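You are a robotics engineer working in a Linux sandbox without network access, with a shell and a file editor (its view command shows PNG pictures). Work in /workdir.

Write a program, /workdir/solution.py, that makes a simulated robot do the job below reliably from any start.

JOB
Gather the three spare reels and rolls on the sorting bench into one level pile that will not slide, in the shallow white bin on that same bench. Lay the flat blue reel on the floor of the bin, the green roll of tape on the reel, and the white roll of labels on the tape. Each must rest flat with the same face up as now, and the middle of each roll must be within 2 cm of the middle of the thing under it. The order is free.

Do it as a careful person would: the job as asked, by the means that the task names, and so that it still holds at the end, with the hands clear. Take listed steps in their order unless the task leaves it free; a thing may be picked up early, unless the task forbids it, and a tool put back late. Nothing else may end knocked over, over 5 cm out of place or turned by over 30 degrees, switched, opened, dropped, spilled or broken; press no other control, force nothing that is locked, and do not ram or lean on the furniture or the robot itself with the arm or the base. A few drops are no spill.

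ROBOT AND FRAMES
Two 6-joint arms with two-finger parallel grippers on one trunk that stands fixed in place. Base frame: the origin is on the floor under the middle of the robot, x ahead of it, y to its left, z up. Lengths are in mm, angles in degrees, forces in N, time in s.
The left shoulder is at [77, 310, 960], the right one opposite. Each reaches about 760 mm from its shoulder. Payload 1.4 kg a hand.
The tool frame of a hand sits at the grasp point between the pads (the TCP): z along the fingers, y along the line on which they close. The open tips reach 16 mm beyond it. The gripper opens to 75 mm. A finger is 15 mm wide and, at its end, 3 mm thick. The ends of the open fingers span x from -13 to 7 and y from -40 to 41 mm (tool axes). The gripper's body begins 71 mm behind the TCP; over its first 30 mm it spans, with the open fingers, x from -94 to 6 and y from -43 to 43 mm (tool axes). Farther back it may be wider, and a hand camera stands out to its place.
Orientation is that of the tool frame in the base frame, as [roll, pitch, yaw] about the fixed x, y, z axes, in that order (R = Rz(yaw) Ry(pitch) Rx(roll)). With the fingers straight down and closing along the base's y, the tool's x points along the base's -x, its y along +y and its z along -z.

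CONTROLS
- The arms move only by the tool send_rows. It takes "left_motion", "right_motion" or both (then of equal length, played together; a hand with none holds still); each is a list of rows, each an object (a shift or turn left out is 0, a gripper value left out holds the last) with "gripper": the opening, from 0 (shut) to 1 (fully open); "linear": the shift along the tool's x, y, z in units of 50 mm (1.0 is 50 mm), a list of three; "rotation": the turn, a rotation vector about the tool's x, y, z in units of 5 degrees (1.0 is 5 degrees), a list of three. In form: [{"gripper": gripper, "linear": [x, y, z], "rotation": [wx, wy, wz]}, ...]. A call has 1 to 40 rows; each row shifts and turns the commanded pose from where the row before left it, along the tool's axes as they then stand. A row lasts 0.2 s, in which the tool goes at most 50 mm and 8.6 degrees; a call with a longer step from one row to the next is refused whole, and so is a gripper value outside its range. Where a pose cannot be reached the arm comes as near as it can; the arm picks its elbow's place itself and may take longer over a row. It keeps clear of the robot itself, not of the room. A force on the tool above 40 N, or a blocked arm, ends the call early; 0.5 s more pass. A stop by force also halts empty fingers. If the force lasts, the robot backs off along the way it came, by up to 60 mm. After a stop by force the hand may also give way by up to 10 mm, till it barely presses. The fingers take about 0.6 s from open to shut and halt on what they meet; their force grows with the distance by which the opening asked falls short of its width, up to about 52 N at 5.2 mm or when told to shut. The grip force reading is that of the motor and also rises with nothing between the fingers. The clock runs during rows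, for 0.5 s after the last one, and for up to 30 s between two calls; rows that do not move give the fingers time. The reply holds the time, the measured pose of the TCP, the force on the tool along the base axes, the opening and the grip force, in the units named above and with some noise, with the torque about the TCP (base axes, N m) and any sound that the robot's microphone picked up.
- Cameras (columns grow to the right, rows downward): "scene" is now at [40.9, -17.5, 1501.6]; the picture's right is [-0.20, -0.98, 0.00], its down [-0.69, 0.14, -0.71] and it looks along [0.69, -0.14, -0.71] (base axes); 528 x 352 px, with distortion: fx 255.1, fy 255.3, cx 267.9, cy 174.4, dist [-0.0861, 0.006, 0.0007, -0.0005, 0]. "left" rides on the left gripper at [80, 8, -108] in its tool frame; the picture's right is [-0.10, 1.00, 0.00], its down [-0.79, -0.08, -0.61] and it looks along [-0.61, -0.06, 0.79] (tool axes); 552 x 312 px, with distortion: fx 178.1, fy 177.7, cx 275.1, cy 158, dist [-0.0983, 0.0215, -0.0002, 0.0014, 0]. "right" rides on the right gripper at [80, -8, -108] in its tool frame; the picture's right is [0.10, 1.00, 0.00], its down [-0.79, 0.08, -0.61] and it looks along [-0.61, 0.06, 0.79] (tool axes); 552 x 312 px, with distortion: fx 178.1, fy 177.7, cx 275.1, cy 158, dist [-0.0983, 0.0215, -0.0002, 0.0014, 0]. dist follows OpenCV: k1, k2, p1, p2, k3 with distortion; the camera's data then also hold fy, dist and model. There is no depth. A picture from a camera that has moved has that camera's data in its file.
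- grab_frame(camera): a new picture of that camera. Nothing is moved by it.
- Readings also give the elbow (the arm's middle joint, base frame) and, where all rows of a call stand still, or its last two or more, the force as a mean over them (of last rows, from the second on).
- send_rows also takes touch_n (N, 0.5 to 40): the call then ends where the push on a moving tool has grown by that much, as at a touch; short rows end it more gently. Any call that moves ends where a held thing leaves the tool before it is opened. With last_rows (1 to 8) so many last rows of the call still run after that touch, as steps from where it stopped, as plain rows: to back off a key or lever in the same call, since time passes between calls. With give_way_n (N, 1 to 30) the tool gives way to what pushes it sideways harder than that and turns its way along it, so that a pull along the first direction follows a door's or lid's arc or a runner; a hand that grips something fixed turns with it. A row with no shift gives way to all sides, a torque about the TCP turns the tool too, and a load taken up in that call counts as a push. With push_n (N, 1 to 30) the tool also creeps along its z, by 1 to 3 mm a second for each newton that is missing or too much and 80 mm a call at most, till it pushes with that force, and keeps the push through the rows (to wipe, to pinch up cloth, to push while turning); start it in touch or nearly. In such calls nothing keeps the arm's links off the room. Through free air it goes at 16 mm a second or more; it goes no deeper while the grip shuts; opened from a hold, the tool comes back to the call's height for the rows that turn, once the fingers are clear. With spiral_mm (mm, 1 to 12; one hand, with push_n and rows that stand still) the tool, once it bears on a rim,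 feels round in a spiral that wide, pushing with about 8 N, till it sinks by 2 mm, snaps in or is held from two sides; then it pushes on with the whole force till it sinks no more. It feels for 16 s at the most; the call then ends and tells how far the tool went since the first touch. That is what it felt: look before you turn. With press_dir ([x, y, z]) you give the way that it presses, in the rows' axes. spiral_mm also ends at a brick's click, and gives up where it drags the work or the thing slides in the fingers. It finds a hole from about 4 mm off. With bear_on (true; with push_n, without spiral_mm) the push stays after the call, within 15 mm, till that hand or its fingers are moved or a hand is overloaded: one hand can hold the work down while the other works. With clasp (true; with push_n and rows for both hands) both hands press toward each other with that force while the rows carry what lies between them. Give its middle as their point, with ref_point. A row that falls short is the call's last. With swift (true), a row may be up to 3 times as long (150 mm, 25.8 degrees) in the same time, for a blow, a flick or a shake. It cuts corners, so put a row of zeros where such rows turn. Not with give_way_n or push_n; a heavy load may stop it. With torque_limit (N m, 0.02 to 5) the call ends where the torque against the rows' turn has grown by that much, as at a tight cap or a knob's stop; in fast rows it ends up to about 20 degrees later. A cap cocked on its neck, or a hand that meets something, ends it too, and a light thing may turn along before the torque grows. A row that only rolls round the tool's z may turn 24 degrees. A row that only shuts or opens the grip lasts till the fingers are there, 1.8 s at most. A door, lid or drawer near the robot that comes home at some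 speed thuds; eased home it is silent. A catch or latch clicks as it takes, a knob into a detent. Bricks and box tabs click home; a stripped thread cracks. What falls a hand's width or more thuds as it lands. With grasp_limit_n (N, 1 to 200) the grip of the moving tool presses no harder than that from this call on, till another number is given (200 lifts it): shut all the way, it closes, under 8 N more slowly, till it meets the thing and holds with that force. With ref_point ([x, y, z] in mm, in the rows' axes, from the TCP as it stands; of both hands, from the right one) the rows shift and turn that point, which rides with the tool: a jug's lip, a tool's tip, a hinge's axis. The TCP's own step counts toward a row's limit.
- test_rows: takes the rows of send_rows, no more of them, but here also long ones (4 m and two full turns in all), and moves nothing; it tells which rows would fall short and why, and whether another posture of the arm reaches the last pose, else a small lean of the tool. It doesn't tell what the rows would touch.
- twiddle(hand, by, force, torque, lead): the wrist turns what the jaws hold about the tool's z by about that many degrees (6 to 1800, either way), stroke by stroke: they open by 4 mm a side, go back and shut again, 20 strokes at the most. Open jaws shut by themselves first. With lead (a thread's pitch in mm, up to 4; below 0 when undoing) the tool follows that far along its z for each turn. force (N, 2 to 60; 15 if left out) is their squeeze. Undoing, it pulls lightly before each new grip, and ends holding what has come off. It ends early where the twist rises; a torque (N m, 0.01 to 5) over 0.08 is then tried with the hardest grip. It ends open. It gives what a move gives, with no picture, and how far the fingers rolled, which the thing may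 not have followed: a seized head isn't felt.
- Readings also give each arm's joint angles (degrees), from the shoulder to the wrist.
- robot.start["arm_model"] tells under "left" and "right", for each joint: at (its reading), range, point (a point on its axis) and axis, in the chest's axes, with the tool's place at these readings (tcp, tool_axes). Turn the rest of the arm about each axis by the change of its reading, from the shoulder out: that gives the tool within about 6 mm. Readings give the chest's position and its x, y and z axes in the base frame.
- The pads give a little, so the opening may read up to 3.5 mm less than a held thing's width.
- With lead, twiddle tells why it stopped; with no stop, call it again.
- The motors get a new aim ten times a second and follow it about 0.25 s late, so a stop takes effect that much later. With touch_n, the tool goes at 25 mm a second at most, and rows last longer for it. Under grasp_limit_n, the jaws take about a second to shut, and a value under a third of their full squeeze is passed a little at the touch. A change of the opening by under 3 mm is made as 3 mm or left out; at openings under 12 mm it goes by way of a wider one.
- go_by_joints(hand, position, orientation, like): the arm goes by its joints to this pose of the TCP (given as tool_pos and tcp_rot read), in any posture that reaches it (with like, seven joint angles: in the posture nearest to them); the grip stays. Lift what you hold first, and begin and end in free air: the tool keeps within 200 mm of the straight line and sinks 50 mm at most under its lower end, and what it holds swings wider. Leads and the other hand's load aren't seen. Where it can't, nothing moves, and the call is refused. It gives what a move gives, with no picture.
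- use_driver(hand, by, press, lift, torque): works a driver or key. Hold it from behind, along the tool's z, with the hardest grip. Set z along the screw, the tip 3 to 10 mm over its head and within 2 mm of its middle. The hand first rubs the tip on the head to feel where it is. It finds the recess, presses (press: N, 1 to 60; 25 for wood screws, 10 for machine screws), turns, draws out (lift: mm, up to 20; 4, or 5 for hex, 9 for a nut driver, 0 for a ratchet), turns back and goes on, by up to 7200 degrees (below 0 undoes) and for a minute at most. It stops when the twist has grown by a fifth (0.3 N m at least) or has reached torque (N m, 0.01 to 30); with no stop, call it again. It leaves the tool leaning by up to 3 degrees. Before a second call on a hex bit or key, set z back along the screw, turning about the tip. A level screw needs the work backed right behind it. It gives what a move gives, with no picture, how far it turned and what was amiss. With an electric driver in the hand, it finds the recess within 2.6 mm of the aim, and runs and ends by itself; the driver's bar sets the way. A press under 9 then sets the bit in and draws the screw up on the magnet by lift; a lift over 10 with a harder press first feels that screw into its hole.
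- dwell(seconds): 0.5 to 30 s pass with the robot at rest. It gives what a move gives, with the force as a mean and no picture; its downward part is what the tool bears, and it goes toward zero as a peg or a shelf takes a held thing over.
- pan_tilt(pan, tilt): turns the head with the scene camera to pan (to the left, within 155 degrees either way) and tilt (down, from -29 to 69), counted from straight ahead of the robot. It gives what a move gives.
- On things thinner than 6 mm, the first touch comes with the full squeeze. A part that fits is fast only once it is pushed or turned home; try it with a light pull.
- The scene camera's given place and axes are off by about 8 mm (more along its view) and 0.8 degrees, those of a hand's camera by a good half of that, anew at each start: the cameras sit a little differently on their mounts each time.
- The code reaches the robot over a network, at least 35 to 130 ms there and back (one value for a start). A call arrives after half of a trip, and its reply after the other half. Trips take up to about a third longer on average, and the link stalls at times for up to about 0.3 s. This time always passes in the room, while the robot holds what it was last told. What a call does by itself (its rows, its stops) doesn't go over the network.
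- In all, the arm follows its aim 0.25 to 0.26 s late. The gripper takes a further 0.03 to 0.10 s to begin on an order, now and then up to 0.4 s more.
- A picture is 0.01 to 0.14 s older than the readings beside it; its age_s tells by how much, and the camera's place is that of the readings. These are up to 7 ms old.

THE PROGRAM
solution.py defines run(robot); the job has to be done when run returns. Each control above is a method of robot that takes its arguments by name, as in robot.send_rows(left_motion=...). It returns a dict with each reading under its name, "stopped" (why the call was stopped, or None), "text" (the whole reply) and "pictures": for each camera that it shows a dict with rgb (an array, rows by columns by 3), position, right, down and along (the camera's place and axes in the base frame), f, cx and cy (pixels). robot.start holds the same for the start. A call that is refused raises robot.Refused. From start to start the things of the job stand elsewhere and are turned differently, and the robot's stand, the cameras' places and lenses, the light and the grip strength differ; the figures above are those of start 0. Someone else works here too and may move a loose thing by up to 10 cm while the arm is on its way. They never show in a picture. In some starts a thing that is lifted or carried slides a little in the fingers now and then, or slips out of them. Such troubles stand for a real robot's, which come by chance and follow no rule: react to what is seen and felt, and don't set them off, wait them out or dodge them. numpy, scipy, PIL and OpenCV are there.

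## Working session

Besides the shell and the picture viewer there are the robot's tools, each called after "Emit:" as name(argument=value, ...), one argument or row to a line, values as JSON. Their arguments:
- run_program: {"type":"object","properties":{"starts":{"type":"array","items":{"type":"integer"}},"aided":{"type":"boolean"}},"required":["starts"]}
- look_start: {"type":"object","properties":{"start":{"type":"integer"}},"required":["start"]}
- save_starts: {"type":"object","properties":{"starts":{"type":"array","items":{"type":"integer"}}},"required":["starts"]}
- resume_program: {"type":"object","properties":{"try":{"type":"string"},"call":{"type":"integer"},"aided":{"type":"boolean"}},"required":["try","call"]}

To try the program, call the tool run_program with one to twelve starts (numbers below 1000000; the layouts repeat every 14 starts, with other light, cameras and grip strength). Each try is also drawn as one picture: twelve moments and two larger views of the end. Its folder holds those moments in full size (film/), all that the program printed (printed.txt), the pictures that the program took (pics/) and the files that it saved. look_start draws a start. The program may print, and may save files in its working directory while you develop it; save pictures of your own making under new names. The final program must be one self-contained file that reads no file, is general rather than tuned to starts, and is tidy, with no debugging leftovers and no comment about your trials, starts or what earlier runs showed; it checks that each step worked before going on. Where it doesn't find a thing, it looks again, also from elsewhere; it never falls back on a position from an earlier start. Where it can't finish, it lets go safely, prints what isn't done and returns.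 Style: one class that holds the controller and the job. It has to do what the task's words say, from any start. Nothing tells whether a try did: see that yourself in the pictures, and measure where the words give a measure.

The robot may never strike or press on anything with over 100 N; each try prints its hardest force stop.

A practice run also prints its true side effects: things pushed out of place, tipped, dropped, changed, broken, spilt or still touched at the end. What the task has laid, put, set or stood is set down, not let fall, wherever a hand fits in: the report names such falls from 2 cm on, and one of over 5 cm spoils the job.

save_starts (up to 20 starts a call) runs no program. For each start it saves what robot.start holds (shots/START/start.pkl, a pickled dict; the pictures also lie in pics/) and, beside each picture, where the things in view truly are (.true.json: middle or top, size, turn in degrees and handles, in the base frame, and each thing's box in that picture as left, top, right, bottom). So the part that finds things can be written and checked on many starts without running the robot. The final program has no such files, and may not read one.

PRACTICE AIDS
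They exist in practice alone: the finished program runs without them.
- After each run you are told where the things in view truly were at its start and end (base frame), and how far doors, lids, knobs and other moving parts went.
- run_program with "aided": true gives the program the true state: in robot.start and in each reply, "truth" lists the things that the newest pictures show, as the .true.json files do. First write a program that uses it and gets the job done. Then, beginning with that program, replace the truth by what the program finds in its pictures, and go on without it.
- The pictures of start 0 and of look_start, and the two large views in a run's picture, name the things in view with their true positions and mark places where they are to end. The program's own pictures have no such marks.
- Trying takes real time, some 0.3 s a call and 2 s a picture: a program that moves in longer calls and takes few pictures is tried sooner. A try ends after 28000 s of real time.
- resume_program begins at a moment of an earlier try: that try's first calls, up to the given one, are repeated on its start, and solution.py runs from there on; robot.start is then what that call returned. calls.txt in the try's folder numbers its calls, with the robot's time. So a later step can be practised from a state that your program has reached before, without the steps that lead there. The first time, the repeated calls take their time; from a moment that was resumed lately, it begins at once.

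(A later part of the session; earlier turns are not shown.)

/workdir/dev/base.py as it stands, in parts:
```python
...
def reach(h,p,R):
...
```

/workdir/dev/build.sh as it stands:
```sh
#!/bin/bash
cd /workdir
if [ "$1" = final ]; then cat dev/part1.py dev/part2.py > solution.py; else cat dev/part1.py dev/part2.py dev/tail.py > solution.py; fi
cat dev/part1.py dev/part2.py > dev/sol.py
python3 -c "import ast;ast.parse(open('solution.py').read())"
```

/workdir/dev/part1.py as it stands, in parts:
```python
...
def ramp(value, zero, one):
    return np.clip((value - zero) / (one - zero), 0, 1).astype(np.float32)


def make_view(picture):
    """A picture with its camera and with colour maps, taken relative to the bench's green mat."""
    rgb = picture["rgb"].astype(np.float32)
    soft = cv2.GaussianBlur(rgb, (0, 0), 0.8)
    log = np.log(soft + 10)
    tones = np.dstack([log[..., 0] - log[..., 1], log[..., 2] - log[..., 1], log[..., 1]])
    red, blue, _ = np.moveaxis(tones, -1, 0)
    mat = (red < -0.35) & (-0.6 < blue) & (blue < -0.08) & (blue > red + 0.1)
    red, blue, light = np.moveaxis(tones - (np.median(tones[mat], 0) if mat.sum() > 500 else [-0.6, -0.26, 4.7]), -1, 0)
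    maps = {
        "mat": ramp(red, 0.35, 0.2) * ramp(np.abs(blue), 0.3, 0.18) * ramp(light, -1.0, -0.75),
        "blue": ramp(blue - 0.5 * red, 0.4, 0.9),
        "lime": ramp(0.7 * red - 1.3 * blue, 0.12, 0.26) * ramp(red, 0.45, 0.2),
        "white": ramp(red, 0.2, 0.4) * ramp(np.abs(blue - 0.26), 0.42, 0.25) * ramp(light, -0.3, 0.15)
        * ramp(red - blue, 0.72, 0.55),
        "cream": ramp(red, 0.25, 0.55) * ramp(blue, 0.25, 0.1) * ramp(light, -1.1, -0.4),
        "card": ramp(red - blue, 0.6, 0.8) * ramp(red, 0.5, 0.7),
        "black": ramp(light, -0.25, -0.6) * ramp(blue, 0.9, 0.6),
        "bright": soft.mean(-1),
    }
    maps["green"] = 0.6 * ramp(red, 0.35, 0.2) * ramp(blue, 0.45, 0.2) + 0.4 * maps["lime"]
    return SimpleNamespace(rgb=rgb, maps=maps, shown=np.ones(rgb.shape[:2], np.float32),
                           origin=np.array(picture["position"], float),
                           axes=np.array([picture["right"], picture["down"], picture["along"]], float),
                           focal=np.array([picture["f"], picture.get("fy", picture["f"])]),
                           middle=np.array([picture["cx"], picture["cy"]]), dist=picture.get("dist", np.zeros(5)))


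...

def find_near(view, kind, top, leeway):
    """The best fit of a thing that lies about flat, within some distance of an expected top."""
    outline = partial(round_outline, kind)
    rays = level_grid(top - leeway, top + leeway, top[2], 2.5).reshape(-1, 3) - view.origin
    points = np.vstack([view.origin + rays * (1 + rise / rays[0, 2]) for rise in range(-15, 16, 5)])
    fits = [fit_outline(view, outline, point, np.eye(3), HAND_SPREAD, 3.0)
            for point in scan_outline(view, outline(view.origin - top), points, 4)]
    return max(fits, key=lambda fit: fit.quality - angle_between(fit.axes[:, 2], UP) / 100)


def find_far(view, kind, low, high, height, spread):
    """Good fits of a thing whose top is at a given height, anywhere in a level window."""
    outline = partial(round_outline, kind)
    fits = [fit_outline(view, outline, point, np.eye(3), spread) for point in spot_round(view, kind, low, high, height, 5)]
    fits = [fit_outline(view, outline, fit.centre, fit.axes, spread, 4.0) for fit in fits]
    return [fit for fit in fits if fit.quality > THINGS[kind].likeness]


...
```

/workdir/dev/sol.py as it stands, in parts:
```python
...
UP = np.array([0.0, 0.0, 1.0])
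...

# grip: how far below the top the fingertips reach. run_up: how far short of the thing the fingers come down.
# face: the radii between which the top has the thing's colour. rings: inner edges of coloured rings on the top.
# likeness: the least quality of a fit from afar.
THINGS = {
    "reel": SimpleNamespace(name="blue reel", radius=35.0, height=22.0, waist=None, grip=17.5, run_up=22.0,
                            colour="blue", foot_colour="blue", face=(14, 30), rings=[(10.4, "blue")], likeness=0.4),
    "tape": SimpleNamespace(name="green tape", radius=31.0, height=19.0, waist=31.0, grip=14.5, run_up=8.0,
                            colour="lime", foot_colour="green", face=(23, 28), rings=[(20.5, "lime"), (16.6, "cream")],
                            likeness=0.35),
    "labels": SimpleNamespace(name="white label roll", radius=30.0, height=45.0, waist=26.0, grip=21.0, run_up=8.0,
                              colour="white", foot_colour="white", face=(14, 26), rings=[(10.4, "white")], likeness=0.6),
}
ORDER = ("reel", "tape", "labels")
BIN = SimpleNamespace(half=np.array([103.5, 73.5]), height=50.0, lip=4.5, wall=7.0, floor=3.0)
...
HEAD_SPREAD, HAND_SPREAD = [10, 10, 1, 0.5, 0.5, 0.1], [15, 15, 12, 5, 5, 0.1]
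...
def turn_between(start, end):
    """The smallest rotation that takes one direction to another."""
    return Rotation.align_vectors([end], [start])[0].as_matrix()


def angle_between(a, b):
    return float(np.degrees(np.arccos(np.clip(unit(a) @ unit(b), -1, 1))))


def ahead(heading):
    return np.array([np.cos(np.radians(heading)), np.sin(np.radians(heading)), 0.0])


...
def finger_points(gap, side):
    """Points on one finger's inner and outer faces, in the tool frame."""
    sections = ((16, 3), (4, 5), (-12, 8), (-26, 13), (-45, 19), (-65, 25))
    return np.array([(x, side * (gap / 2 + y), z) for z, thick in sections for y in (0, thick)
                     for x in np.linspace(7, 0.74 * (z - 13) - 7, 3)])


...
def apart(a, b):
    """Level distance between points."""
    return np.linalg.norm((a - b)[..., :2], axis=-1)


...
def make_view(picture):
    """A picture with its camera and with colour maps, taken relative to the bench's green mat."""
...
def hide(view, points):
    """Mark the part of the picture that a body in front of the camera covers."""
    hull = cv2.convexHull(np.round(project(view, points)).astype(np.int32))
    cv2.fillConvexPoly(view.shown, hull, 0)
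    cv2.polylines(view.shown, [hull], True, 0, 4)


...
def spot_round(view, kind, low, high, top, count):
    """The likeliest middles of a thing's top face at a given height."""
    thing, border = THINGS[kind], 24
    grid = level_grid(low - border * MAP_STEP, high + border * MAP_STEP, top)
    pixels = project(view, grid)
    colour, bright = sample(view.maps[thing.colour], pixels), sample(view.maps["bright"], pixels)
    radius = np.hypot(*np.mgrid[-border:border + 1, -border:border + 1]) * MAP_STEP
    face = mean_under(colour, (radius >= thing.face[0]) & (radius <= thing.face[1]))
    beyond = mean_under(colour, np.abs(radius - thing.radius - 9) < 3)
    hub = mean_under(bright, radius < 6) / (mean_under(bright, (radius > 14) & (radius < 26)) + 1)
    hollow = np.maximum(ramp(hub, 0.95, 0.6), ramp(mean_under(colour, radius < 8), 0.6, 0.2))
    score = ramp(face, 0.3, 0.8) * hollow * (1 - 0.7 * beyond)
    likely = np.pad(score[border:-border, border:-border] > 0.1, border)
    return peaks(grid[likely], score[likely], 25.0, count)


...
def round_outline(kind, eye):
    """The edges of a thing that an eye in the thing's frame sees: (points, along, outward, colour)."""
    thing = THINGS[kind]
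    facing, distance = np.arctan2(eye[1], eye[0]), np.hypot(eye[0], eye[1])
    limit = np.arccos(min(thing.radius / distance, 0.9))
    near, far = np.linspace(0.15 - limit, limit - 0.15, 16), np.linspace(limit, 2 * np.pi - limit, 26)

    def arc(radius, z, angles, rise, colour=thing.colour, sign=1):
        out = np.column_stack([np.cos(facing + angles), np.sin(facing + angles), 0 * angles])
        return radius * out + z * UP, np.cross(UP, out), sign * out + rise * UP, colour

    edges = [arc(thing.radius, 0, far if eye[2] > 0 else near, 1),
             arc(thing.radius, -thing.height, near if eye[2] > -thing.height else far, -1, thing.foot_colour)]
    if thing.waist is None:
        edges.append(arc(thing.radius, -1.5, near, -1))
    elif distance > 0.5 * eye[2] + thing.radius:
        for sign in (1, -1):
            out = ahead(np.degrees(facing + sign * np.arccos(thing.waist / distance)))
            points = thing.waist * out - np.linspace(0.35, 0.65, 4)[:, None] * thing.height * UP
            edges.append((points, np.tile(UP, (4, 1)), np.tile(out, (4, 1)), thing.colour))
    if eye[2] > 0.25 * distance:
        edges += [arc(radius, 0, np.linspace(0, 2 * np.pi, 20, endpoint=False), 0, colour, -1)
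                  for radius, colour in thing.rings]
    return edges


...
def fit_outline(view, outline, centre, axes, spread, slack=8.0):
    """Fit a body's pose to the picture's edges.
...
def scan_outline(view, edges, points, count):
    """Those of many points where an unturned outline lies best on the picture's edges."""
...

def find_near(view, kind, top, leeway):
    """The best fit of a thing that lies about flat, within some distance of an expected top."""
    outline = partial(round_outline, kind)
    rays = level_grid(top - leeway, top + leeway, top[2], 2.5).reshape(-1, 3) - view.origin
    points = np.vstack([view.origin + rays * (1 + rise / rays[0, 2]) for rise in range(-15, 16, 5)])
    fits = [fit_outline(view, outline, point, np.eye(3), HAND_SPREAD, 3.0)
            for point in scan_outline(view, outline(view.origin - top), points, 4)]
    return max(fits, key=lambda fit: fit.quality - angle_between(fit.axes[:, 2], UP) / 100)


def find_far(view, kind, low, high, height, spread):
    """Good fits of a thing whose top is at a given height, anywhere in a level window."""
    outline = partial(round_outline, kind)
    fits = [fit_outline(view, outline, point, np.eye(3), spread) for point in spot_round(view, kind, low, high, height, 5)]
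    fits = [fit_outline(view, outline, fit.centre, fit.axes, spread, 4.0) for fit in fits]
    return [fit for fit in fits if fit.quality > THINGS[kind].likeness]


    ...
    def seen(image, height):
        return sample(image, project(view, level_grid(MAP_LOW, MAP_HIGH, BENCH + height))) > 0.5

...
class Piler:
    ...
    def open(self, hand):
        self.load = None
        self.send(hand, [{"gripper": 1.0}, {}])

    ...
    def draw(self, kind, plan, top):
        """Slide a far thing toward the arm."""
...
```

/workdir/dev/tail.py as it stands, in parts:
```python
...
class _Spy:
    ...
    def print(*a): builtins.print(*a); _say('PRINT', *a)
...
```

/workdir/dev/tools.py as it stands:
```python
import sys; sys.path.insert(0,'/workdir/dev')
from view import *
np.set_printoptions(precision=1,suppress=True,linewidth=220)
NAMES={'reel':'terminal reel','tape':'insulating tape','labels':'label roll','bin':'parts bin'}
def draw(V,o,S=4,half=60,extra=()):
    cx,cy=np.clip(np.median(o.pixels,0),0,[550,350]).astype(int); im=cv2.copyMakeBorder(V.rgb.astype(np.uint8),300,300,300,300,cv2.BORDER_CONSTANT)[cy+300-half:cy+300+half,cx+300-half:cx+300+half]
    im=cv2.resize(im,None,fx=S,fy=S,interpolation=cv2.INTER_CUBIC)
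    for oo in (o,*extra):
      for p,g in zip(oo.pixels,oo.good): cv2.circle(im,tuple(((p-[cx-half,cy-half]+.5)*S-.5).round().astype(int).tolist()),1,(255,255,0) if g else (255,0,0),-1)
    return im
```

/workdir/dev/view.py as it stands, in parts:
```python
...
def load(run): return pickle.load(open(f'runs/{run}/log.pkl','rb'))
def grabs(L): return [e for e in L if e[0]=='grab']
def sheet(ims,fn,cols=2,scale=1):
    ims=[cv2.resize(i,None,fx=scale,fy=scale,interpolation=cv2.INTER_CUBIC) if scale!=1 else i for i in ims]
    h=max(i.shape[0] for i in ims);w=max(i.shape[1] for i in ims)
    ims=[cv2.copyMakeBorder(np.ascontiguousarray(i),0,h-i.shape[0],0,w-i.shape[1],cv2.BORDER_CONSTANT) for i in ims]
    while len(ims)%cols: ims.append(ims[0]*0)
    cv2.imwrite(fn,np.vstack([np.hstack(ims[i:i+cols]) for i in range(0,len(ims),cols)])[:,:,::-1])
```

View /tmp/h.png

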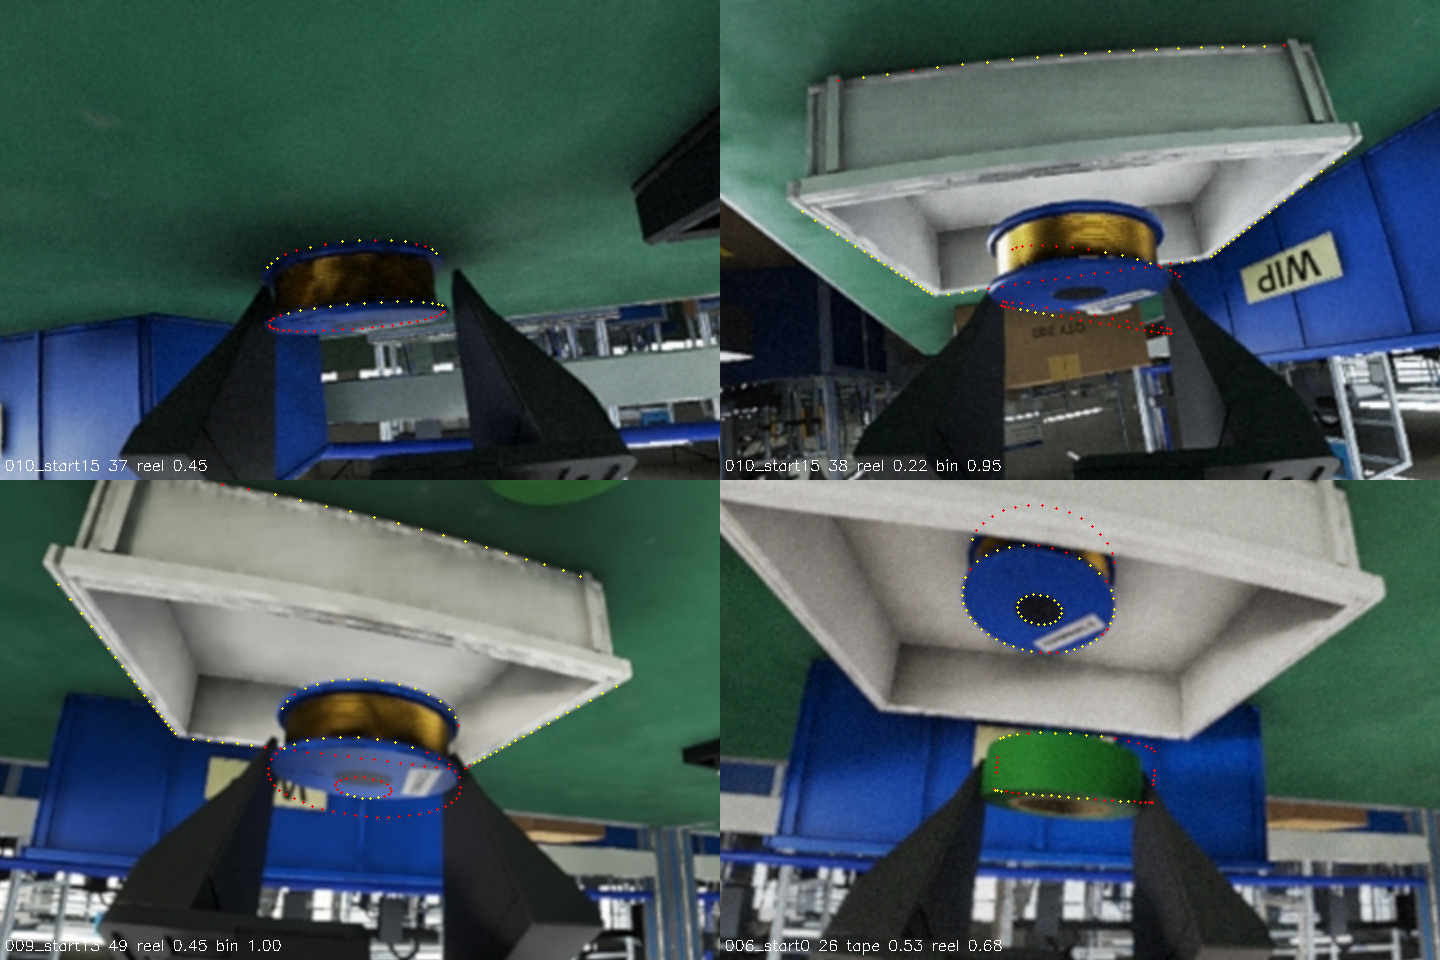

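```bash
cd /workdir && cp dev/sol.py dev/sol_old.py && python3 - <<'E'
def rep(s,a,b):
    assert s.count(a)==1,(s.count(a),a); return s.replace(a,b)
p=open('dev/part1.py').read()
a=p.index('# grip: how far'); b=p.index('ORDER = ')
p=p[:a]+'''# grip: how far below the top the fingertips reach. run_up: how far short of the thing the fingers come down.
# colours: of the top, the waist and the foot. face: the radii between which the top has its colour.
# rings: inner edges of coloured rings on the top. likeness: the least quality of a fit from afar.
THINGS = {
    "reel": SimpleNamespace(name="blue reel", radius=35.0, height=22.0, waist=31.0, grip=17.5, run_up=22.0,
                            colours=("blue", "brown", "blue"), face=(14, 30), rings=[(10.4, "blue")], likeness=0.4),
    "tape": SimpleNamespace(name="green tape", radius=31.0, height=19.0, waist=31.0, grip=14.5, run_up=8.0,
                            colours=("lime", "lime", "green"), face=(23, 28), rings=[(20.5, "lime"), (16.6, "cream")],
                            likeness=0.35),
    "labels": SimpleNamespace(name="white label roll", radius=30.0, height=45.0, waist=26.0, grip=21.0, run_up=8.0,
                              colours=("white", "white", "white"), face=(14, 26), rings=[(10.4, "white")], likeness=0.6),
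}
'''+p[b:]
p=p.replace('"card"','"brown"')
p=rep(p,'view.maps[thing.colour], pixels','view.maps[thing.colours[0]], pixels')
a=p.index('    def arc(radius'); b=p.index('    if eye[2] > 0.25 * distance')
p=p[:a]+'''    def arc(radius, z, angles, rise, colour, sign=1):
        out = np.column_stack([np.cos(facing + angles), np.sin(facing + angles), 0 * angles])
        return radius * out + z * UP, np.cross(UP, out), sign * out + rise * UP, colour

    top, waist, foot = thing.colours
    edges = [arc(thing.radius, 0, far if eye[2] > 0 else near, 1, top),
             arc(thing.radius, -thing.height, near if eye[2] > -thing.height else far, -1, foot)]
    if waist != top:
        edges.append(arc(thing.radius, -1.5, near, -1, top))
    depths = np.linspace(0.3, 0.7, 6 if eye[2] < 0.4 * distance else 4) * thing.height
    depths = depths[depths > np.sqrt(thing.radius**2 - thing.waist**2) * eye[2] / distance + 1]
    if distance > 0.5 * eye[2] + thing.radius and len(depths):
        for sign in (1, -1):
            out = np.tile(ahead(np.degrees(facing + sign * np.arccos(thing.waist / distance))), (len(depths), 1))
            edges.append((thing.waist * out - depths[:, None] * UP, 0 * out + UP, out, waist))
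'''+p[b:]
a=p.index('def find_near'); b=p.index('def find_far')
p=p[:a]+'''def find_near(view, kind, top, leeway, rise=15.0):
    """The best fit of a thing that lies about flat, within some distance beside and above or below an expected top."""
    outline, size = partial(round_outline, kind), np.hypot(leeway, rise) // 10 * 10 + 10
    lattice = np.mgrid[-size:size + 1:2.5, -size:size + 1:2.5, -size:size + 1:10].reshape(3, -1).T
    shifts = lattice @ turn_between(UP, top - view.origin).T
    points = top + shifts[(apart(shifts, 0) <= leeway + 5) & (np.abs(shifts[:, 2]) <= rise)]
    fits = [fit_outline(view, outline, point, np.eye(3), HAND_SPREAD, 3.0)
            for point in scan_outline(view, outline(view.origin - top), points, 4)]
    return max(fits, key=lambda fit: fit.quality - angle_between(fit.axes[:, 2], UP) / 100)


'''+p[b:]
open('dev/part1.py','w').write(p)
E
dev/build.sh; cat > dev/cases.py <<'E'
"""collect the logged hand fits as cases"""
from tools import *; import sol_old as so, glob, pickle, sys
from scipy.spatial.transform import Rotation
C=[]
for d in sorted(glob.glob('runs/0*/log.pkl')):
    run=d.split('/')[1]
    if run<'006' or run>'0109': continue
    L=load(run); G={e[5]:e for e in grabs(L)}; seen=set()
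    for e in L:
        if e[0]=='fit' and len(e)>5 and list(e[5][2]) in([4,4,4,1,1,.1],[5,5,5,6,6,.1]):
            g=G[e[1]]; h=g[1]; V=so.make_view(g[2]['pictures'][h]); R0=Rotation.from_euler('xyz',g[3][h+'_tcp_rot'],degrees=True).as_matrix()
            ax=e[4]['axes'].T@V.axes@R0; P=np.array(g[3][h+'_tool_pos']); V.origin,V.axes=e[4]['origin'],e[4]['axes']
            for s in (1,-1): so.hide(V,P+so.finger_points(g[3][h+'_finger_gap'],s)@ax.T)
            mode='track' if e[5][2][0]==4 else 'load'
            c=dict(mode=mode,kind=e[2],top=e[5][0],axes=e[5][1],tool=ax,old=e[3],origin=V.origin,cam=V.axes,shown=np.packbits(V.shown>.5))
        elif e[0]=='near':
            g=G[e[1]]; h=g[1]; c=dict(mode='near',kind=e[2],top=e[3],leeway=e[4],origin=e[5],cam=e[6],shown=e[7])
        else: continue
        key=(c['mode'],c['kind'],tuple(np.round(c['top']/10)),tuple(np.round(c['origin']/10)))
        if key in seen: continue
        seen.add(key); c.update(run=run,pic=e[1],picture=g[2]['pictures'][h],truth=g[4].get(NAMES[c['kind']])); C.append(c)
pickle.dump(C,open('/tmp/cases.pkl','wb')); print(len(C))
E
python3 dev/cases.py; cat > dev/evalc.py <<'E'
from tools import *; import sol, sol_old, pickle, sys, time
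from functools import partial
C=pickle.load(open('/tmp/cases.pkl','rb'))
def view(m,c):
    V=m.make_view(c['picture']); V.origin,V.axes=c['origin'],c['cam']; V.shown=np.unpackbits(c['shown'])[:V.shown.size].reshape(V.shown.shape).astype(np.float32); return V
def fit(m,c):
    V=view(m,c)
    if c['mode']=='track': return m.fit_outline(V,partial(m.round_outline,c['kind']),c['top'],np.eye(3),[4,4,4,1,1,.1],6.)
    if c['mode']=='near': return m.find_near(V,c['kind'],c['top'],c['leeway'])
    if m is sol_old: return c['old']
    return m.find_near(V,c['kind'],c['top']-5*m.UP,10.,15.)
if __name__=='__main__':
  for mode in sys.argv[1:]:
    for kind in sol.ORDER:
        R=[]
        for c in C:
            if c['mode']!=mode or c['kind']!=kind: continue
            a=fit(sol_old,c) if mode=='near' else c['old']; b=fit(sol,c); e=c['origin']-c['top']; el=np.degrees(np.arctan2(e[2],np.hypot(*e[:2])))
            R.append((a.quality,b.quality,el,np.linalg.norm(a.centre-b.centre)))
            if R[-1][3]>3.5 or b.quality<(.42 if mode=='track' else .55): print('  ',c['run'],c['pic'],kind,'el%.0f q%.2f->%.2f'%(el,a.quality,b.quality),a.centre-c['top'],b.centre-c['top'],'n',np.degrees(b.axes[:2,2]),c['truth'] and c['truth']['tilt'])
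        R=np.array(R); lo=R[:,2]<15
        print(mode,kind,len(R),'mean q %.3f -> %.3f'%tuple(R[:,:2].mean(0)),'low(%d) %.3f -> %.3f'%(lo.sum(),*(R[lo,:2].mean(0) if lo.any() else (0,0))))
E
time python3 dev/evalc.py track load near
```

```text
276
   007_start2 5 reel el25 q0.46->0.40 [-1.9 -0.2  0.6] [-1.4 -0.5  0.4] n [-0.9 -0.6] 0
   007_start2 39 reel el29 q0.44->0.41 [ 1.6 -1.8 -0.5] [ 1.6 -1.8 -0.5] n [-0.5 -0.1] 0
   007_start2 72 reel el30 q0.44->0.41 [ 0.6 -0.3  0.1] [ 0.6 -0.3  0.1] n [-0.4 -0.2] 0
   008_start2 5 reel el26 q0.41->0.37 [ 1.2 -1.6 -0.1] [ 0.3 -1.1  0.3] n [-0.1 -0.4] 0
   008_start2 8 reel el29 q0.38->0.36 [-0.   0.6  0.4] [-0.   0.6  0.4] n [-0.4  0.2] 0
track reel 81 mean q 0.735 -> 0.691 low(10) 0.678 -> 0.608
track tape 45 mean q 0.877 -> 0.873 low(2) 0.650 -> 0.671
track labels 39 mean q 0.856 -> 0.839 low(5) 0.854 -> 0.798
   009_start13 49 reel el15 q0.45->0.40 [-3.  -0.1  4.2] [ 6.2  0.5 -3.3] n [-0.9 -0.7] 1
load reel 20 mean q 0.764 -> 0.726 low(0) 0.000 -> 0.000
   006_start0 26 tape el9 q0.53->0.59 [ 0.3  4.2 -4.4] [17.2  1.3 -8.5] n [ 5.1 -1.4] 2
load tape 15 mean q 0.799 -> 0.805 low(1) 0.525 -> 0.585
   006_start0 33 labels el6 q0.72->0.67 [-0.8 -0.9 -0. ] [10.5  3.9 -0.9] n [-0.5  0.3] 1
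load labels 12 mean q 0.803 -> 0.795 low(1) 0.724 -> 0.670
   009_start13 9 reel el17 q0.54->0.49 [-1.  -1.4  1.7] [-0.4  6.2 -1. ] n [ 0.6 -4.5] 0
   009_start13 10 reel el25 q0.21->0.32 [ 0.1 34.9 -3.8] [ 5.6 52.4  7.6] n [1.7 0.2] 0
   009_start13 13 reel el16 q0.60->0.53 [-1.4  3.  -1.1] [-1.3  2.4 -1. ] n [ 0.3 -3.3] 0
   009_start13 34 reel el25 q0.50->0.52 [-1.7  1.6 -0.3] [-1.6  2.  -0.5] n [-0.2 -2.9] 0
   009_start13 35 reel el32 q0.40->0.35 [10.5 60.8 -3.3] [ 8.8 54.7  0.5] n [2.6 2.3] 0
near reel 43 mean q 0.825 -> 0.807 low(0) 0.000 -> 0.000
near tape 12 mean q 0.927 -> 0.929 low(0) 0.000 -> 0.000
near labels 9 mean q 0.842 -> 0.859 low(0) 0.000 -> 0.000
real	0m15.152s
user	0m13.496s
sys	0m1.685s
```

```bash
cd /workdir && sed -i "s/run>'0109'/run[:3]=='011'/" dev/cases.py && python3 dev/cases.py && cat > dev/t20.py <<'E'
from evalc import *
T=[]
S=[c for c in C if c['kind']=='reel' and (c['origin']-c['top'])[2]<.5*np.hypot(*(c['origin']-c['top'])[:2]) and c['mode']!='near']
print(len(S))
for c in S[::max(1,len(S)//12)][:12]:
    V=view(sol,c); o=fit(sol,c); im=draw(V,o,3,58); cv2.putText(im,'%s %d %s %.2f'%(c['run'],c['pic'],c['mode'],o.quality),(3,14),0,.45,(255,255,255),1); T.append(im[:290])
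sheet(T,'/tmp/h.png',4)
E
python3 dev/t20.py
```

```text
430
97
```

View /tmp/h.png

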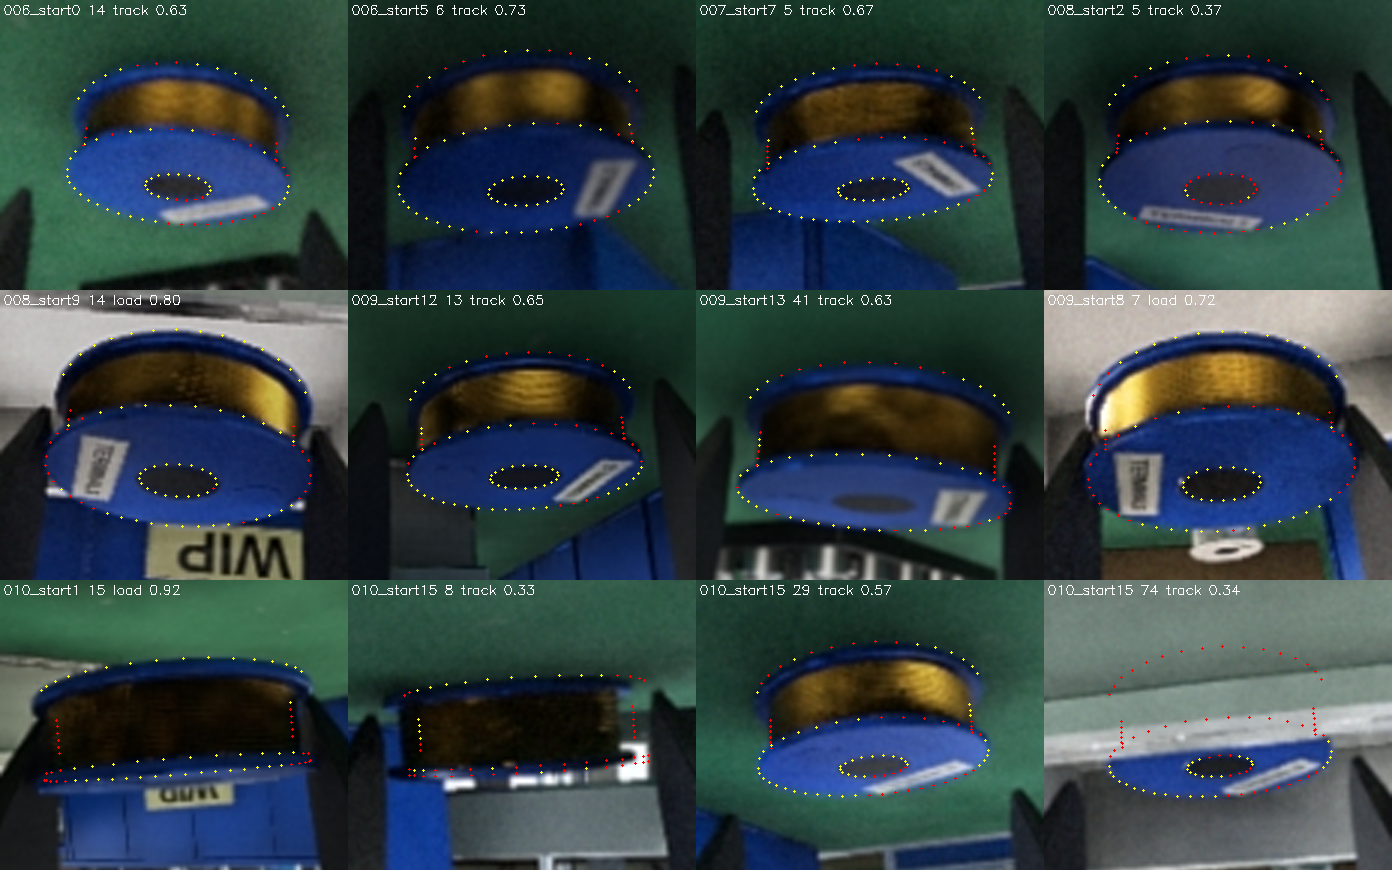

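```bash
cd /workdir && f=runs/010_start15/trace.txt; n=$(grep -n "bin\[549" $f | head -1 | cut -d: -f1); sed -n "$((n-14)),$((n+28))p" $f | sed -e 's/ tape\[480.*labels\[[^]]*\] t0//' | cut -c1-130 | grep -v "rise\|settle"; grep -n "PRINT" -B6 runs/010_start1/trace.txt | cut -c1-200 | head -9;  grep -n "PRINT" -B14 runs/008_start9/trace.txt | grep "PIC\|PRINT" | cut -c1-200 | head
```

```text
    track right reel [404.  101.8 842.1]
      #225 PIC 64 right reel[401. 104. 831.] t0 bin[544.  20. 845.] t0
      fit reel q0.95 [404.1 102.4 841.8] moved [ 0.1  0.7 -0.3] n [-0.2 -0.1] doubt [0.4 0.5 0.5 0.5]
      => [404.  102.4 841.6]
      #226 t308.6 r 3 rows -> [387.8  82.6 847.1] F [1.4 2.3 1. ] gap 75.1 0.1 
      #227 t309.6 r 2 rows -> [386.9  81.6 841.2] F [-4.2 -4.  -0.8] gap 75.1 0.0 
    track right reel [404.  102.4 841.6]
      #228 PIC 65 right reel[401. 104. 831.] t0 bin[546.  19. 845.] t0
      fit reel q0.88 [403.5 102.8 841.8] moved [-0.5  0.4  0.2] n [-0.1  0.2] doubt [0.4 0.5 0.4 0.4]
      => [403.5 102.8 841.9]
      #229 t310.9 r 3 rows -> [400.8  98.5 840.7] F [-5.3 -6.   0.4] gap 75.1 0.0 
    track right reel [403.5 102.8 841.9]
      #230 PIC 66 right reel[401. 104. 831.] t0 bin[549.  18. 845.] t0
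      fit reel q0.88 [403.6 103.6 841.8] moved [ 0.1  0.8 -0. ] n [-0.1 -0.4] doubt [0.4 0.5 0.5 0.4]
      => [403.6 103.6 841.8]
    #231 t312.3 r 2 rows -> [400.7  98.5 840.9] F [0.6 0.2 1.6] gap 68.6 20.5 
  travel right [481.1 -92.2 918.7] R(h59 t19.5 r-0.1)
      #232 t313.9 r 5 rows -> [394.1  90.7 895.2] F [ 1.5  1.  -2.6] gap 68.6 20.8 
      #233 t314.9 r 2 rows -> [395.2  92.2 914.5] F [-0.8 -1.5 -2.7] gap 68.6 21.0 
    #234 t317.9 r 12 rows -> [482.3 -91.9 920.1] F [6.6 2.5 0.4] gap 67.9 25.6 
  #235 PIC 67 right reel[484. -86. 912.] t1 bin[549.  18. 845.] t0
  measure_load view
    fit reel q0.85 [485.5 -86.6 920.9] moved [ 0.2  0.3 -0.1] n [-0.9 -0.4] doubt [0.3 0.5 0.5 0.5]
  sight_bin right view
    fit bin q1.00 [549.8  13.4 868.1] moved [ 6.9 25.9 -1.5] n [0.7 0.8] doubt [0.4 0.8 1.2 0.6]
    => [549.8  13.4 821.1]
  set_down [549.8  13.4 843.1] 59.4
    #236 t319.4 r 4 rows -> [487.2 -28.6 928.7] F [-6.2 -3.2 -2.1] gap 67.9 26.2 
    lower right [546.7   8.1 842.3] R(h59 t20.0 r0.0)
        #237 t320.8 r 8 rows -> [521.8  -7.4 897.6] F [-2.8 -1.3  1.9] gap 67.9 25.5  right hand out of reach, approached as far a
        #238 t321.6 r 5 rows -> [520.3  -7.6 885.8] F [-4.2 -3.5  0.4] gap 67.9 25.3  right hand out of reach, approached as far a
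        #239 t322.3 r 4 rows -> [521.8  -7.7 886.2] F [-2.1 -1.2  0. ] gap 67.9 25.7  right hand out of reach, approached as far a
        #240 t323.1 r 4 rows -> [521.4  -7.5 885.3] F [-0.5 -1.1 -0.6] gap 67.9 26.0  right hand out of reach, approached as far a
        #241 t323.9 r 4 rows -> [521.2  -7.8 882.3] F [-1.9 -1.   0.2] gap 67.9 25.5  right hand out of reach, approached as far a
      #242 t325.1 r 2 rows -> [520.5  -9.1 864.9] F [-3.3 -2.  -1.8] gap 67.9 25.2 
      #243 t326.1 r 2 rows -> [521.3  -8.1 860.4] F [ 4.   1.6 -0.2] gap 67.9 25.5 
      #244 t327.1 r 2 rows -> [521.   -8.4 856. ] F [ 0.5 -0.1 -2. ] gap 67.9 26.0 
      #245 t328.0 r 2 rows -> [520.9  -7.7 850.8] F [10.9  6.7 -0.1] gap 67.9 25.7 
      #246 t329.0 r 2 rows -> [521.   -8.3 845.4] F [ 3.   1.6 -1.7] gap 67.9 25.9 
298-    #101 PIC 25 left reel[511. -48. 835.] t0 tape[417. 233. 829.] t0 labels[ 637. -314.  842.] t0 bin[510. -44. 845.] t0
299-    sight left view tape [481.  182.3 830.6] 25.0
300-      near tape q0.03 [470.3 208.4 822.2] n [0.2 0.1] doubt [9.6 2.2 9.3 5. ]
301-      !! RuntimeError('the green tape is not where it was')
302-    !! RuntimeError('the green tape is not where it was')
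303-  !! RuntimeError('the green tape is not where it was')
304:PRINT Trouble: the green tape is not where it was.
--
491-recover
262-  #84 PIC 21 right reel[ 543. -165.  835.] t0 tape[ 543. -162.  901.] t3 labels[ 396. -167.  842.] t0 bin[ 540. -163.  845.] t0
271:PRINT Trouble: the blue reel does not lie flat.
364-  #117 PIC 28 right reel[ 543. -165.  835.] t0 tape[ 541. -163.  898.] t2 labels[ 396. -167.  842.] t0 bin[ 540. -163.  845.] t0
373:PRINT Trouble: the blue reel does not lie flat.
582-    #188 PIC 43 right reel[ 543. -165.  835.] t0 tape[ 549. -167.  855.] t0 labels[ 550. -166.  887.] t0 bin[ 540. -163.  845.] t0
596:PRINT The pile is in the white bin.
```

```bash
cd /workdir && python3 - <<'E'
def rep(s,a,b):
    assert s.count(a)==1,(s.count(a),a); return s.replace(a,b)
p=open('dev/part1.py').read()
p=rep(p,'("blue", "brown", "blue")','("blue", "wire", "blue")')
p=rep(p,'ramp(blue - 0.5 * red, 0.4, 0.9)','ramp(blue - 0.5 * red, 0.22, 0.65)')
p=rep(p,'''    maps["green"] =''','''    maps["wire"] = np.maximum(maps["brown"], ramp(red, 0.25, 0.5) * ramp(blue, 0.55, 0.35) * ramp(light, -0.4, -0.8))
    maps["green"] =''')
p=rep(p,'''    depths = np.linspace(0.3, 0.7, 6 if eye[2] < 0.4 * distance else 4) * thing.height
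    depths = depths[depths > np.sqrt(thing.radius**2 - thing.waist**2) * eye[2] / distance + 1]
    if distance > 0.5 * eye[2] + thing.radius and len(depths):
        for sign in (1, -1):
            out = np.tile(ahead(np.degrees(facing + sign * np.arccos(thing.waist / distance))), (len(depths), 1))
            edges.append((thing.waist * out - depths[:, None] * UP, 0 * out + UP, out, waist))
''','''    if eye[2] < thing.waist_slope * (distance - thing.radius):
        for sign in (1, -1):
            out = np.tile(ahead(np.degrees(facing + sign * np.arccos(thing.waist / distance))), (4, 1))
            points = thing.waist * out - np.linspace(0.35, 0.65, 4)[:, None] * thing.height * UP
            edges.append((points, np.tile(UP, (4, 1)), out, waist))
''')
a=p.index('# grip: how far'); b=p.index('ORDER = ')
p=p[:a]+'''# waist: the radius at half height, whose edges show in views flatter than waist_slope.
# grip: how far below the top the fingertips reach. run_up: how far short of the thing the fingers come down.
# colours: of the top, the waist and the foot. face: the radii between which the top has its colour.
# rings: inner edges of coloured rings on the top. likeness: the least quality of a fit from afar.
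THINGS = {
    "reel": SimpleNamespace(
        name="blue reel", radius=35.0, height=22.0, waist=31.0, waist_slope=0.45, grip=17.5, run_up=22.0,
        colours=("blue", "wire", "blue"), face=(14, 30), rings=[(10.4, "blue")], likeness=0.4),
    "tape": SimpleNamespace(
        name="green tape", radius=31.0, height=19.0, waist=31.0, waist_slope=2.0, grip=14.5, run_up=8.0,
        colours=("lime", "lime", "green"), face=(23, 28), rings=[(20.5, "lime"), (16.6, "cream")], likeness=0.35),
    "labels": SimpleNamespace(
        name="white label roll", radius=30.0, height=45.0, waist=26.0, waist_slope=2.0, grip=21.0, run_up=8.0,
        colours=("white", "white", "white"), face=(14, 26), rings=[(10.4, "white")], likeness=0.6),
}
'''+p[b:]
p=rep(p,'''def find_near(view, kind, top, leeway, rise=15.0):
    """The best fit of a thing that lies about flat, within some distance beside and above or below an expected top."""
    outline, size = partial(round_outline, kind), np.hypot(leeway, rise) // 10 * 10 + 10
''','''def find_near(view, kind, top, leeway):
    """The best fit of a thing that lies about flat, within some distance of an expected top."""
    outline, size = partial(round_outline, kind), leeway // 10 * 10 + 20
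''')
p=rep(p,'(np.abs(shifts[:, 2]) <= rise)','(np.abs(shifts[:, 2]) <= 16)')
p=rep(p,'''def find_far(''','''def find_held(view, kind, top, axes):
    """The best fit of a held thing, which may have slid down in the fingers."""
    fits = [fit_outline(view, partial(round_outline, kind), top - drop * UP, axes, [4, 4, 4, 4, 4, 0.1], 5.0)
            for drop in (0, 5, 10, 15)]
    return max(fits, key=lambda fit: fit.quality - np.linalg.norm(fit.centre - top) / 150)


def find_far(''')
open('dev/part1.py','w').write(p)
e=open('dev/evalc.py').read().replace("m.find_near(V,c['kind'],c['top']-5*m.UP,10.,15.)","m.find_held(V,c['kind'],c['top'],c['axes'])").replace(".42 if mode=='track' else .55",".36 if mode=='track' else .55").replace("R[-1][3]>3.5","R[-1][3]>4.5"); open('dev/evalc.py','w').write(e)
E
dev/build.sh; python3 dev/evalc.py track load near
```

```text
   010_start15 14 reel el5 q0.28->0.49 [ 3.3  0.6 -0.6] [ 7.6  2.7 -1.5] n [ 0.8 -0.1] 0
   010_start15 25 reel el5 q0.22->0.48 [ 2.4 -1.3  0.1] [ 7.4  0.7 -0.3] n [-0.4  1. ] 0
   010_start15 75 reel el11 q0.00->0.00 [0. 0. 0.] [0. 0. 0.] n [0. 0.] 0
   010_start15 80 reel el11 q0.00->0.00 [0. 0. 0.] [0. 0. 0.] n [0. 0.] 0
track reel 134 mean q 0.691 -> 0.726 low(37) 0.542 -> 0.601
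track tape 54 mean q 0.868 -> 0.865 low(6) 0.718 -> 0.717
track labels 48 mean q 0.849 -> 0.849 low(10) 0.826 -> 0.826
   009_start13 49 reel el15 q0.45->0.71 [-3.  -0.1  4.2] [ 2.9  1.4 -1.3] n [-1.6 -2.8] 1
   010_start13 14 reel el9 q0.71->0.70 [ 6.   3.1 -5.1] [ 2.1  0.8 -1. ] n [-0.3 -1.3] 1
   010_start15 38 reel el7 q0.22->0.61 [ 0.4 -1.7 -1.5] [ -0.5   0.5 -11.5] n [-1.2  3.4] 5
load reel 29 mean q 0.766 -> 0.804 low(5) 0.686 -> 0.696
   006_start0 26 tape el9 q0.53->0.45 [ 0.3  4.2 -4.4] [ 1.  -0.6  0.5] n [-1.5 -0.5] 2
   010_start13 21 tape el13 q0.32->0.51 [ 0.3  0.6 -5.5] [1.9 0.5 0.5] n [-1.3 -0.6] 2
   010_start27 22 tape el11 q0.44->0.55 [ 1.  -0.2 -5.7] [-0.2 -0.2 -0.1] n [-0.7 -0.6] 2
load tape 18 mean q 0.755 -> 0.768 low(3) 0.428 -> 0.505
   010_start13 30 labels el9 q0.63->0.74 [-1.5 -1.6  3.4] [ 1.9 -0.6 -0.6] n [-2.2 -0.1] 2
load labels 15 mean q 0.775 -> 0.788 low(3) 0.653 -> 0.711
   009_start13 10 reel el25 q0.21->0.74 [ 0.1 34.9 -3.8] [ 9.1 64.8  2. ] n [ 0.2 -0.2] 0
   010_start15 70 reel el24 q0.19->0.28 [-9.6 37.  -9.9] [-2.6  5.5 -0.3] n [ 0.1 -1.1] 0
near reel 88 mean q 0.805 -> 0.855 low(0) 0.000 -> 0.000
   010_start1 25 tape el33 q0.03->0.03 [-10.7  26.1  -8.4] [ -8.9  23.2 -10.6] n [0.4 1.1] 0
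near tape 26 mean q 0.878 -> 0.877 low(0) 0.000 -> 0.000
near labels 18 mean q 0.860 -> 0.860 low(0) 0.000 -> 0.000
```

```bash
cd /workdir && cat dev/t14.py; python3 dev/t14.py '0[01][0-9]*' 2>&1 | tail -12; grep -A200 "^carry tape" runs/010_start27/trace.txt | grep -A32 "measure_load" | head -34 | grep -v "rise\|settle" | cut -c1-180
```

```text
from tools import *; from sol import *
import glob,sys
keep={k:THINGS[k].likeness for k in ORDER}
for k in ORDER: THINGS[k].likeness=0
for d in sorted(glob.glob(sys.argv[1])):
    run=d.split('/')[1]; L=load(run); G=[e for e in grabs(L) if e[1]=='scene']; seen=set()
    for g in G:
        key=str([g[4].get(NAMES[k],{}).get('centre') for k in ORDER])+str(np.round(g[2]['pictures']['scene']['along'],1))
        if key in seen: continue
        seen.add(key)
        V=make_view(g[2]['pictures']['scene']); out=[]; b=find_bin(V)
        for kind in ORDER:
            tr=g[4].get(NAMES[kind]); 
            if not tr: continue
            c=np.array(tr['centre']); z=c[2]+THINGS[kind].height/2
            F=find_far(V,kind,MAP_LOW,MAP_HIGH,z,HEAD_SPREAD)
            T=[f.quality for f in F if apart(f.centre,c)<35]; N=[f.quality for f in F if apart(f.centre,c)>=35]
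            out.append('%s%s %.2f F %.2f'%(kind,'(in)' if c[2]>820+THINGS[kind].height/2+2 else '    ',max(T,default=0),max(N,default=0)))
        print('%-12s %3d'%(run,g[5]),' | '.join(out),'| bin %.2f err %.0f'%(b.quality,apart(b.centre,np.array(g[4]['parts bin']['centre']))))
  measure_load view
    fit tape q0.44 [635.  -69.3 933. ] moved [ 1.  -0.2 -5.7] n [9.4 6.5] doubt [3.5 2.8 1.4 1.4]
  sight right view reel [643.9 -64.7 847.2] 45.0
    near reel q0.77 [646.6 -64.1 847.1] n [0.7 0.8] doubt [0.8 0.4 0.7 0.6]
    => [647.7 -62.8 847.4]
  set_down [647.7 -62.8 866.4] 21.9
    #88 t103.0 r 2 rows -> [614.9 -76.2 933.5] F [-2.1 -1.3 -0.5] gap 60.4 20.6 
    lower right [641.5 -65.2 866.7] R(h22 t39.8 r-0.2)
        #89 t104.6 r 5 rows -> [641.6 -65.5 886.4] F [-7.8 -3.7 -1.3] gap 60.4 21.2 
      #90 t105.5 r 2 rows -> [644.3 -64.5 887.6] F [-0.6 -0.7  1. ] gap 60.4 21.0 
      #91 t106.5 r 2 rows -> [642.  -65.2 876.8] F [-5.5 -1.6 -1. ] gap 60.4 21.5 
      #92 t107.5 r 2 rows -> [643.  -65.4 873.6] F [1.3 0.9 0.1] gap 60.4 20.8 
      #93 t108.4 r 2 rows -> [644.2 -64.8 869.7] F [2.8 1.1 0.6] gap 60.4 20.8 
      #94 t109.4 r 2 rows -> [647.8 -63.3 869.5] F [5.4 1.9 3.2] gap 60.4 20.5 
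      => 2.8
    #95 t110.9 r 2 rows -> [648.  -63.2 869.9] F [1.6 0.2 0.3] gap 75.2 0.1 
      #96 t112.1 r 3 rows -> [632.1 -69.5 889.9] F [6.9 1.6 0.6] gap 75.2 0.1 
      #97 t113.0 r 2 rows -> [630.3 -70.1 901. ] F [ 2.3  0.5 -0.2] gap 75.2 0.0 
  inspect tape {cost=8.0 hand=right tilt=40 take=30.9 short=0 put=21.9 top=[637.4 -64.6 864. ] last=True} [647.7 -62.8 866.4] 21.9
    look_from_above right tape [647.7 -62.8 866.4] 21.9 40
      travel right [603.4 -80.6 958.7] R(h22 t40.0 r0.0)
          #98 t114.0 r 2 rows -> [629.6 -70.5 907.2] F [-1.2 -0.6 -2.6] gap 75.2 0.0 
        #99 t115.4 r 4 rows -> [606.4 -79.8 962.8] F [6.2 3.2 0.8] gap 75.2 0.0 
      #100 PIC 23 right reel[645. -63. 835.] t0 tape[654. -63. 855.] t0 labels[ 661. -332.  842.] t0 bin[646. -60. 845.] t0
      fit 75.2 q0.91 [-3.4  5.2  5.3] moved [ 0.6 -0.8 -2.7] n [ 0. -0.] doubt [0.2 0.1 0.7 0. ]
      sight right view tape [647.7 -62.8 866.4] 45.0
        near tape q0.86 [654.6 -61.3 868.4] n [-0.3  0. ] doubt [0.9 0.5 0.7 0.7]
        => [654.2 -61.2 868.2]
      => [654.2 -61.2 868.2]
    => [654.2 -61.2 868.2]
--
```

```bash
cd /workdir && python3 dev/t14.py 'runs/0[01][06789]*/log.pkl' 2>&1 > /tmp/t14.txt; python3 - <<'E'
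import re,numpy as np,collections
T=collections.defaultdict(list);F=collections.defaultdict(list)
for l in open('/tmp/t14.txt'):
    for k,i,t,f in re.findall(r'(reel|tape|labels)(\(in\)|    ) (\S+) F (\S+)',l): T[k,i].append((float(t),l[:17])); F[k].append((float(f),l[:17]))
for k in T: print(k,len(T[k]),sorted(T[k])[:4])
for k in F: print(k,sorted(F[k])[-3:])
E
grep -o "bin.*" /tmp/t14.txt | sort | sed -n '1,3p'
```

```text
('reel', '    ') 35 [(0.49, '007_start7     1 '), (0.51, '006_start5     1 '), (0.52, '009_start12    9 '), (0.54, '009_start11    1 ')]
('tape', '    ') 41 [(0.37, '010_start15   61 '), (0.38, '010_start15   81 '), (0.41, '010_start15   39 '), (0.41, '010_start15   71 ')]
('labels', '    ') 42 [(0.91, '008_start9     1 '), (0.91, '008_start9    22 '), (0.91, '008_start9    29 '), (0.94, '009_start11    1 ')]
('reel', '(in)') 8 [(0.0, '007_start6    18 '), (0.0, '008_start2    34 '), (0.55, '009_start13   51 '), (0.63, '008_start9    29 ')]
('tape', '(in)') 2 [(0.0, '008_start2    34 '), (0.62, '007_start6    18 ')]
('labels', '(in)') 1 [(0.0, '008_start2    34 ')]
reel [(0.37, '007_start6     1 '), (0.37, '007_start6    18 '), (0.42, '008_start6     1 ')]
tape [(0.0, '010_start15   71 '), (0.0, '010_start15   81 '), (0.0, '010_start27    1 ')]
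labels [(0.51, '010_start15   39 '), (0.53, '006_start0     1 '), (0.54, '006_start0     4 ')]
bin 0.85 err 6
bin 0.85 err 8
bin 0.86 err 8
```

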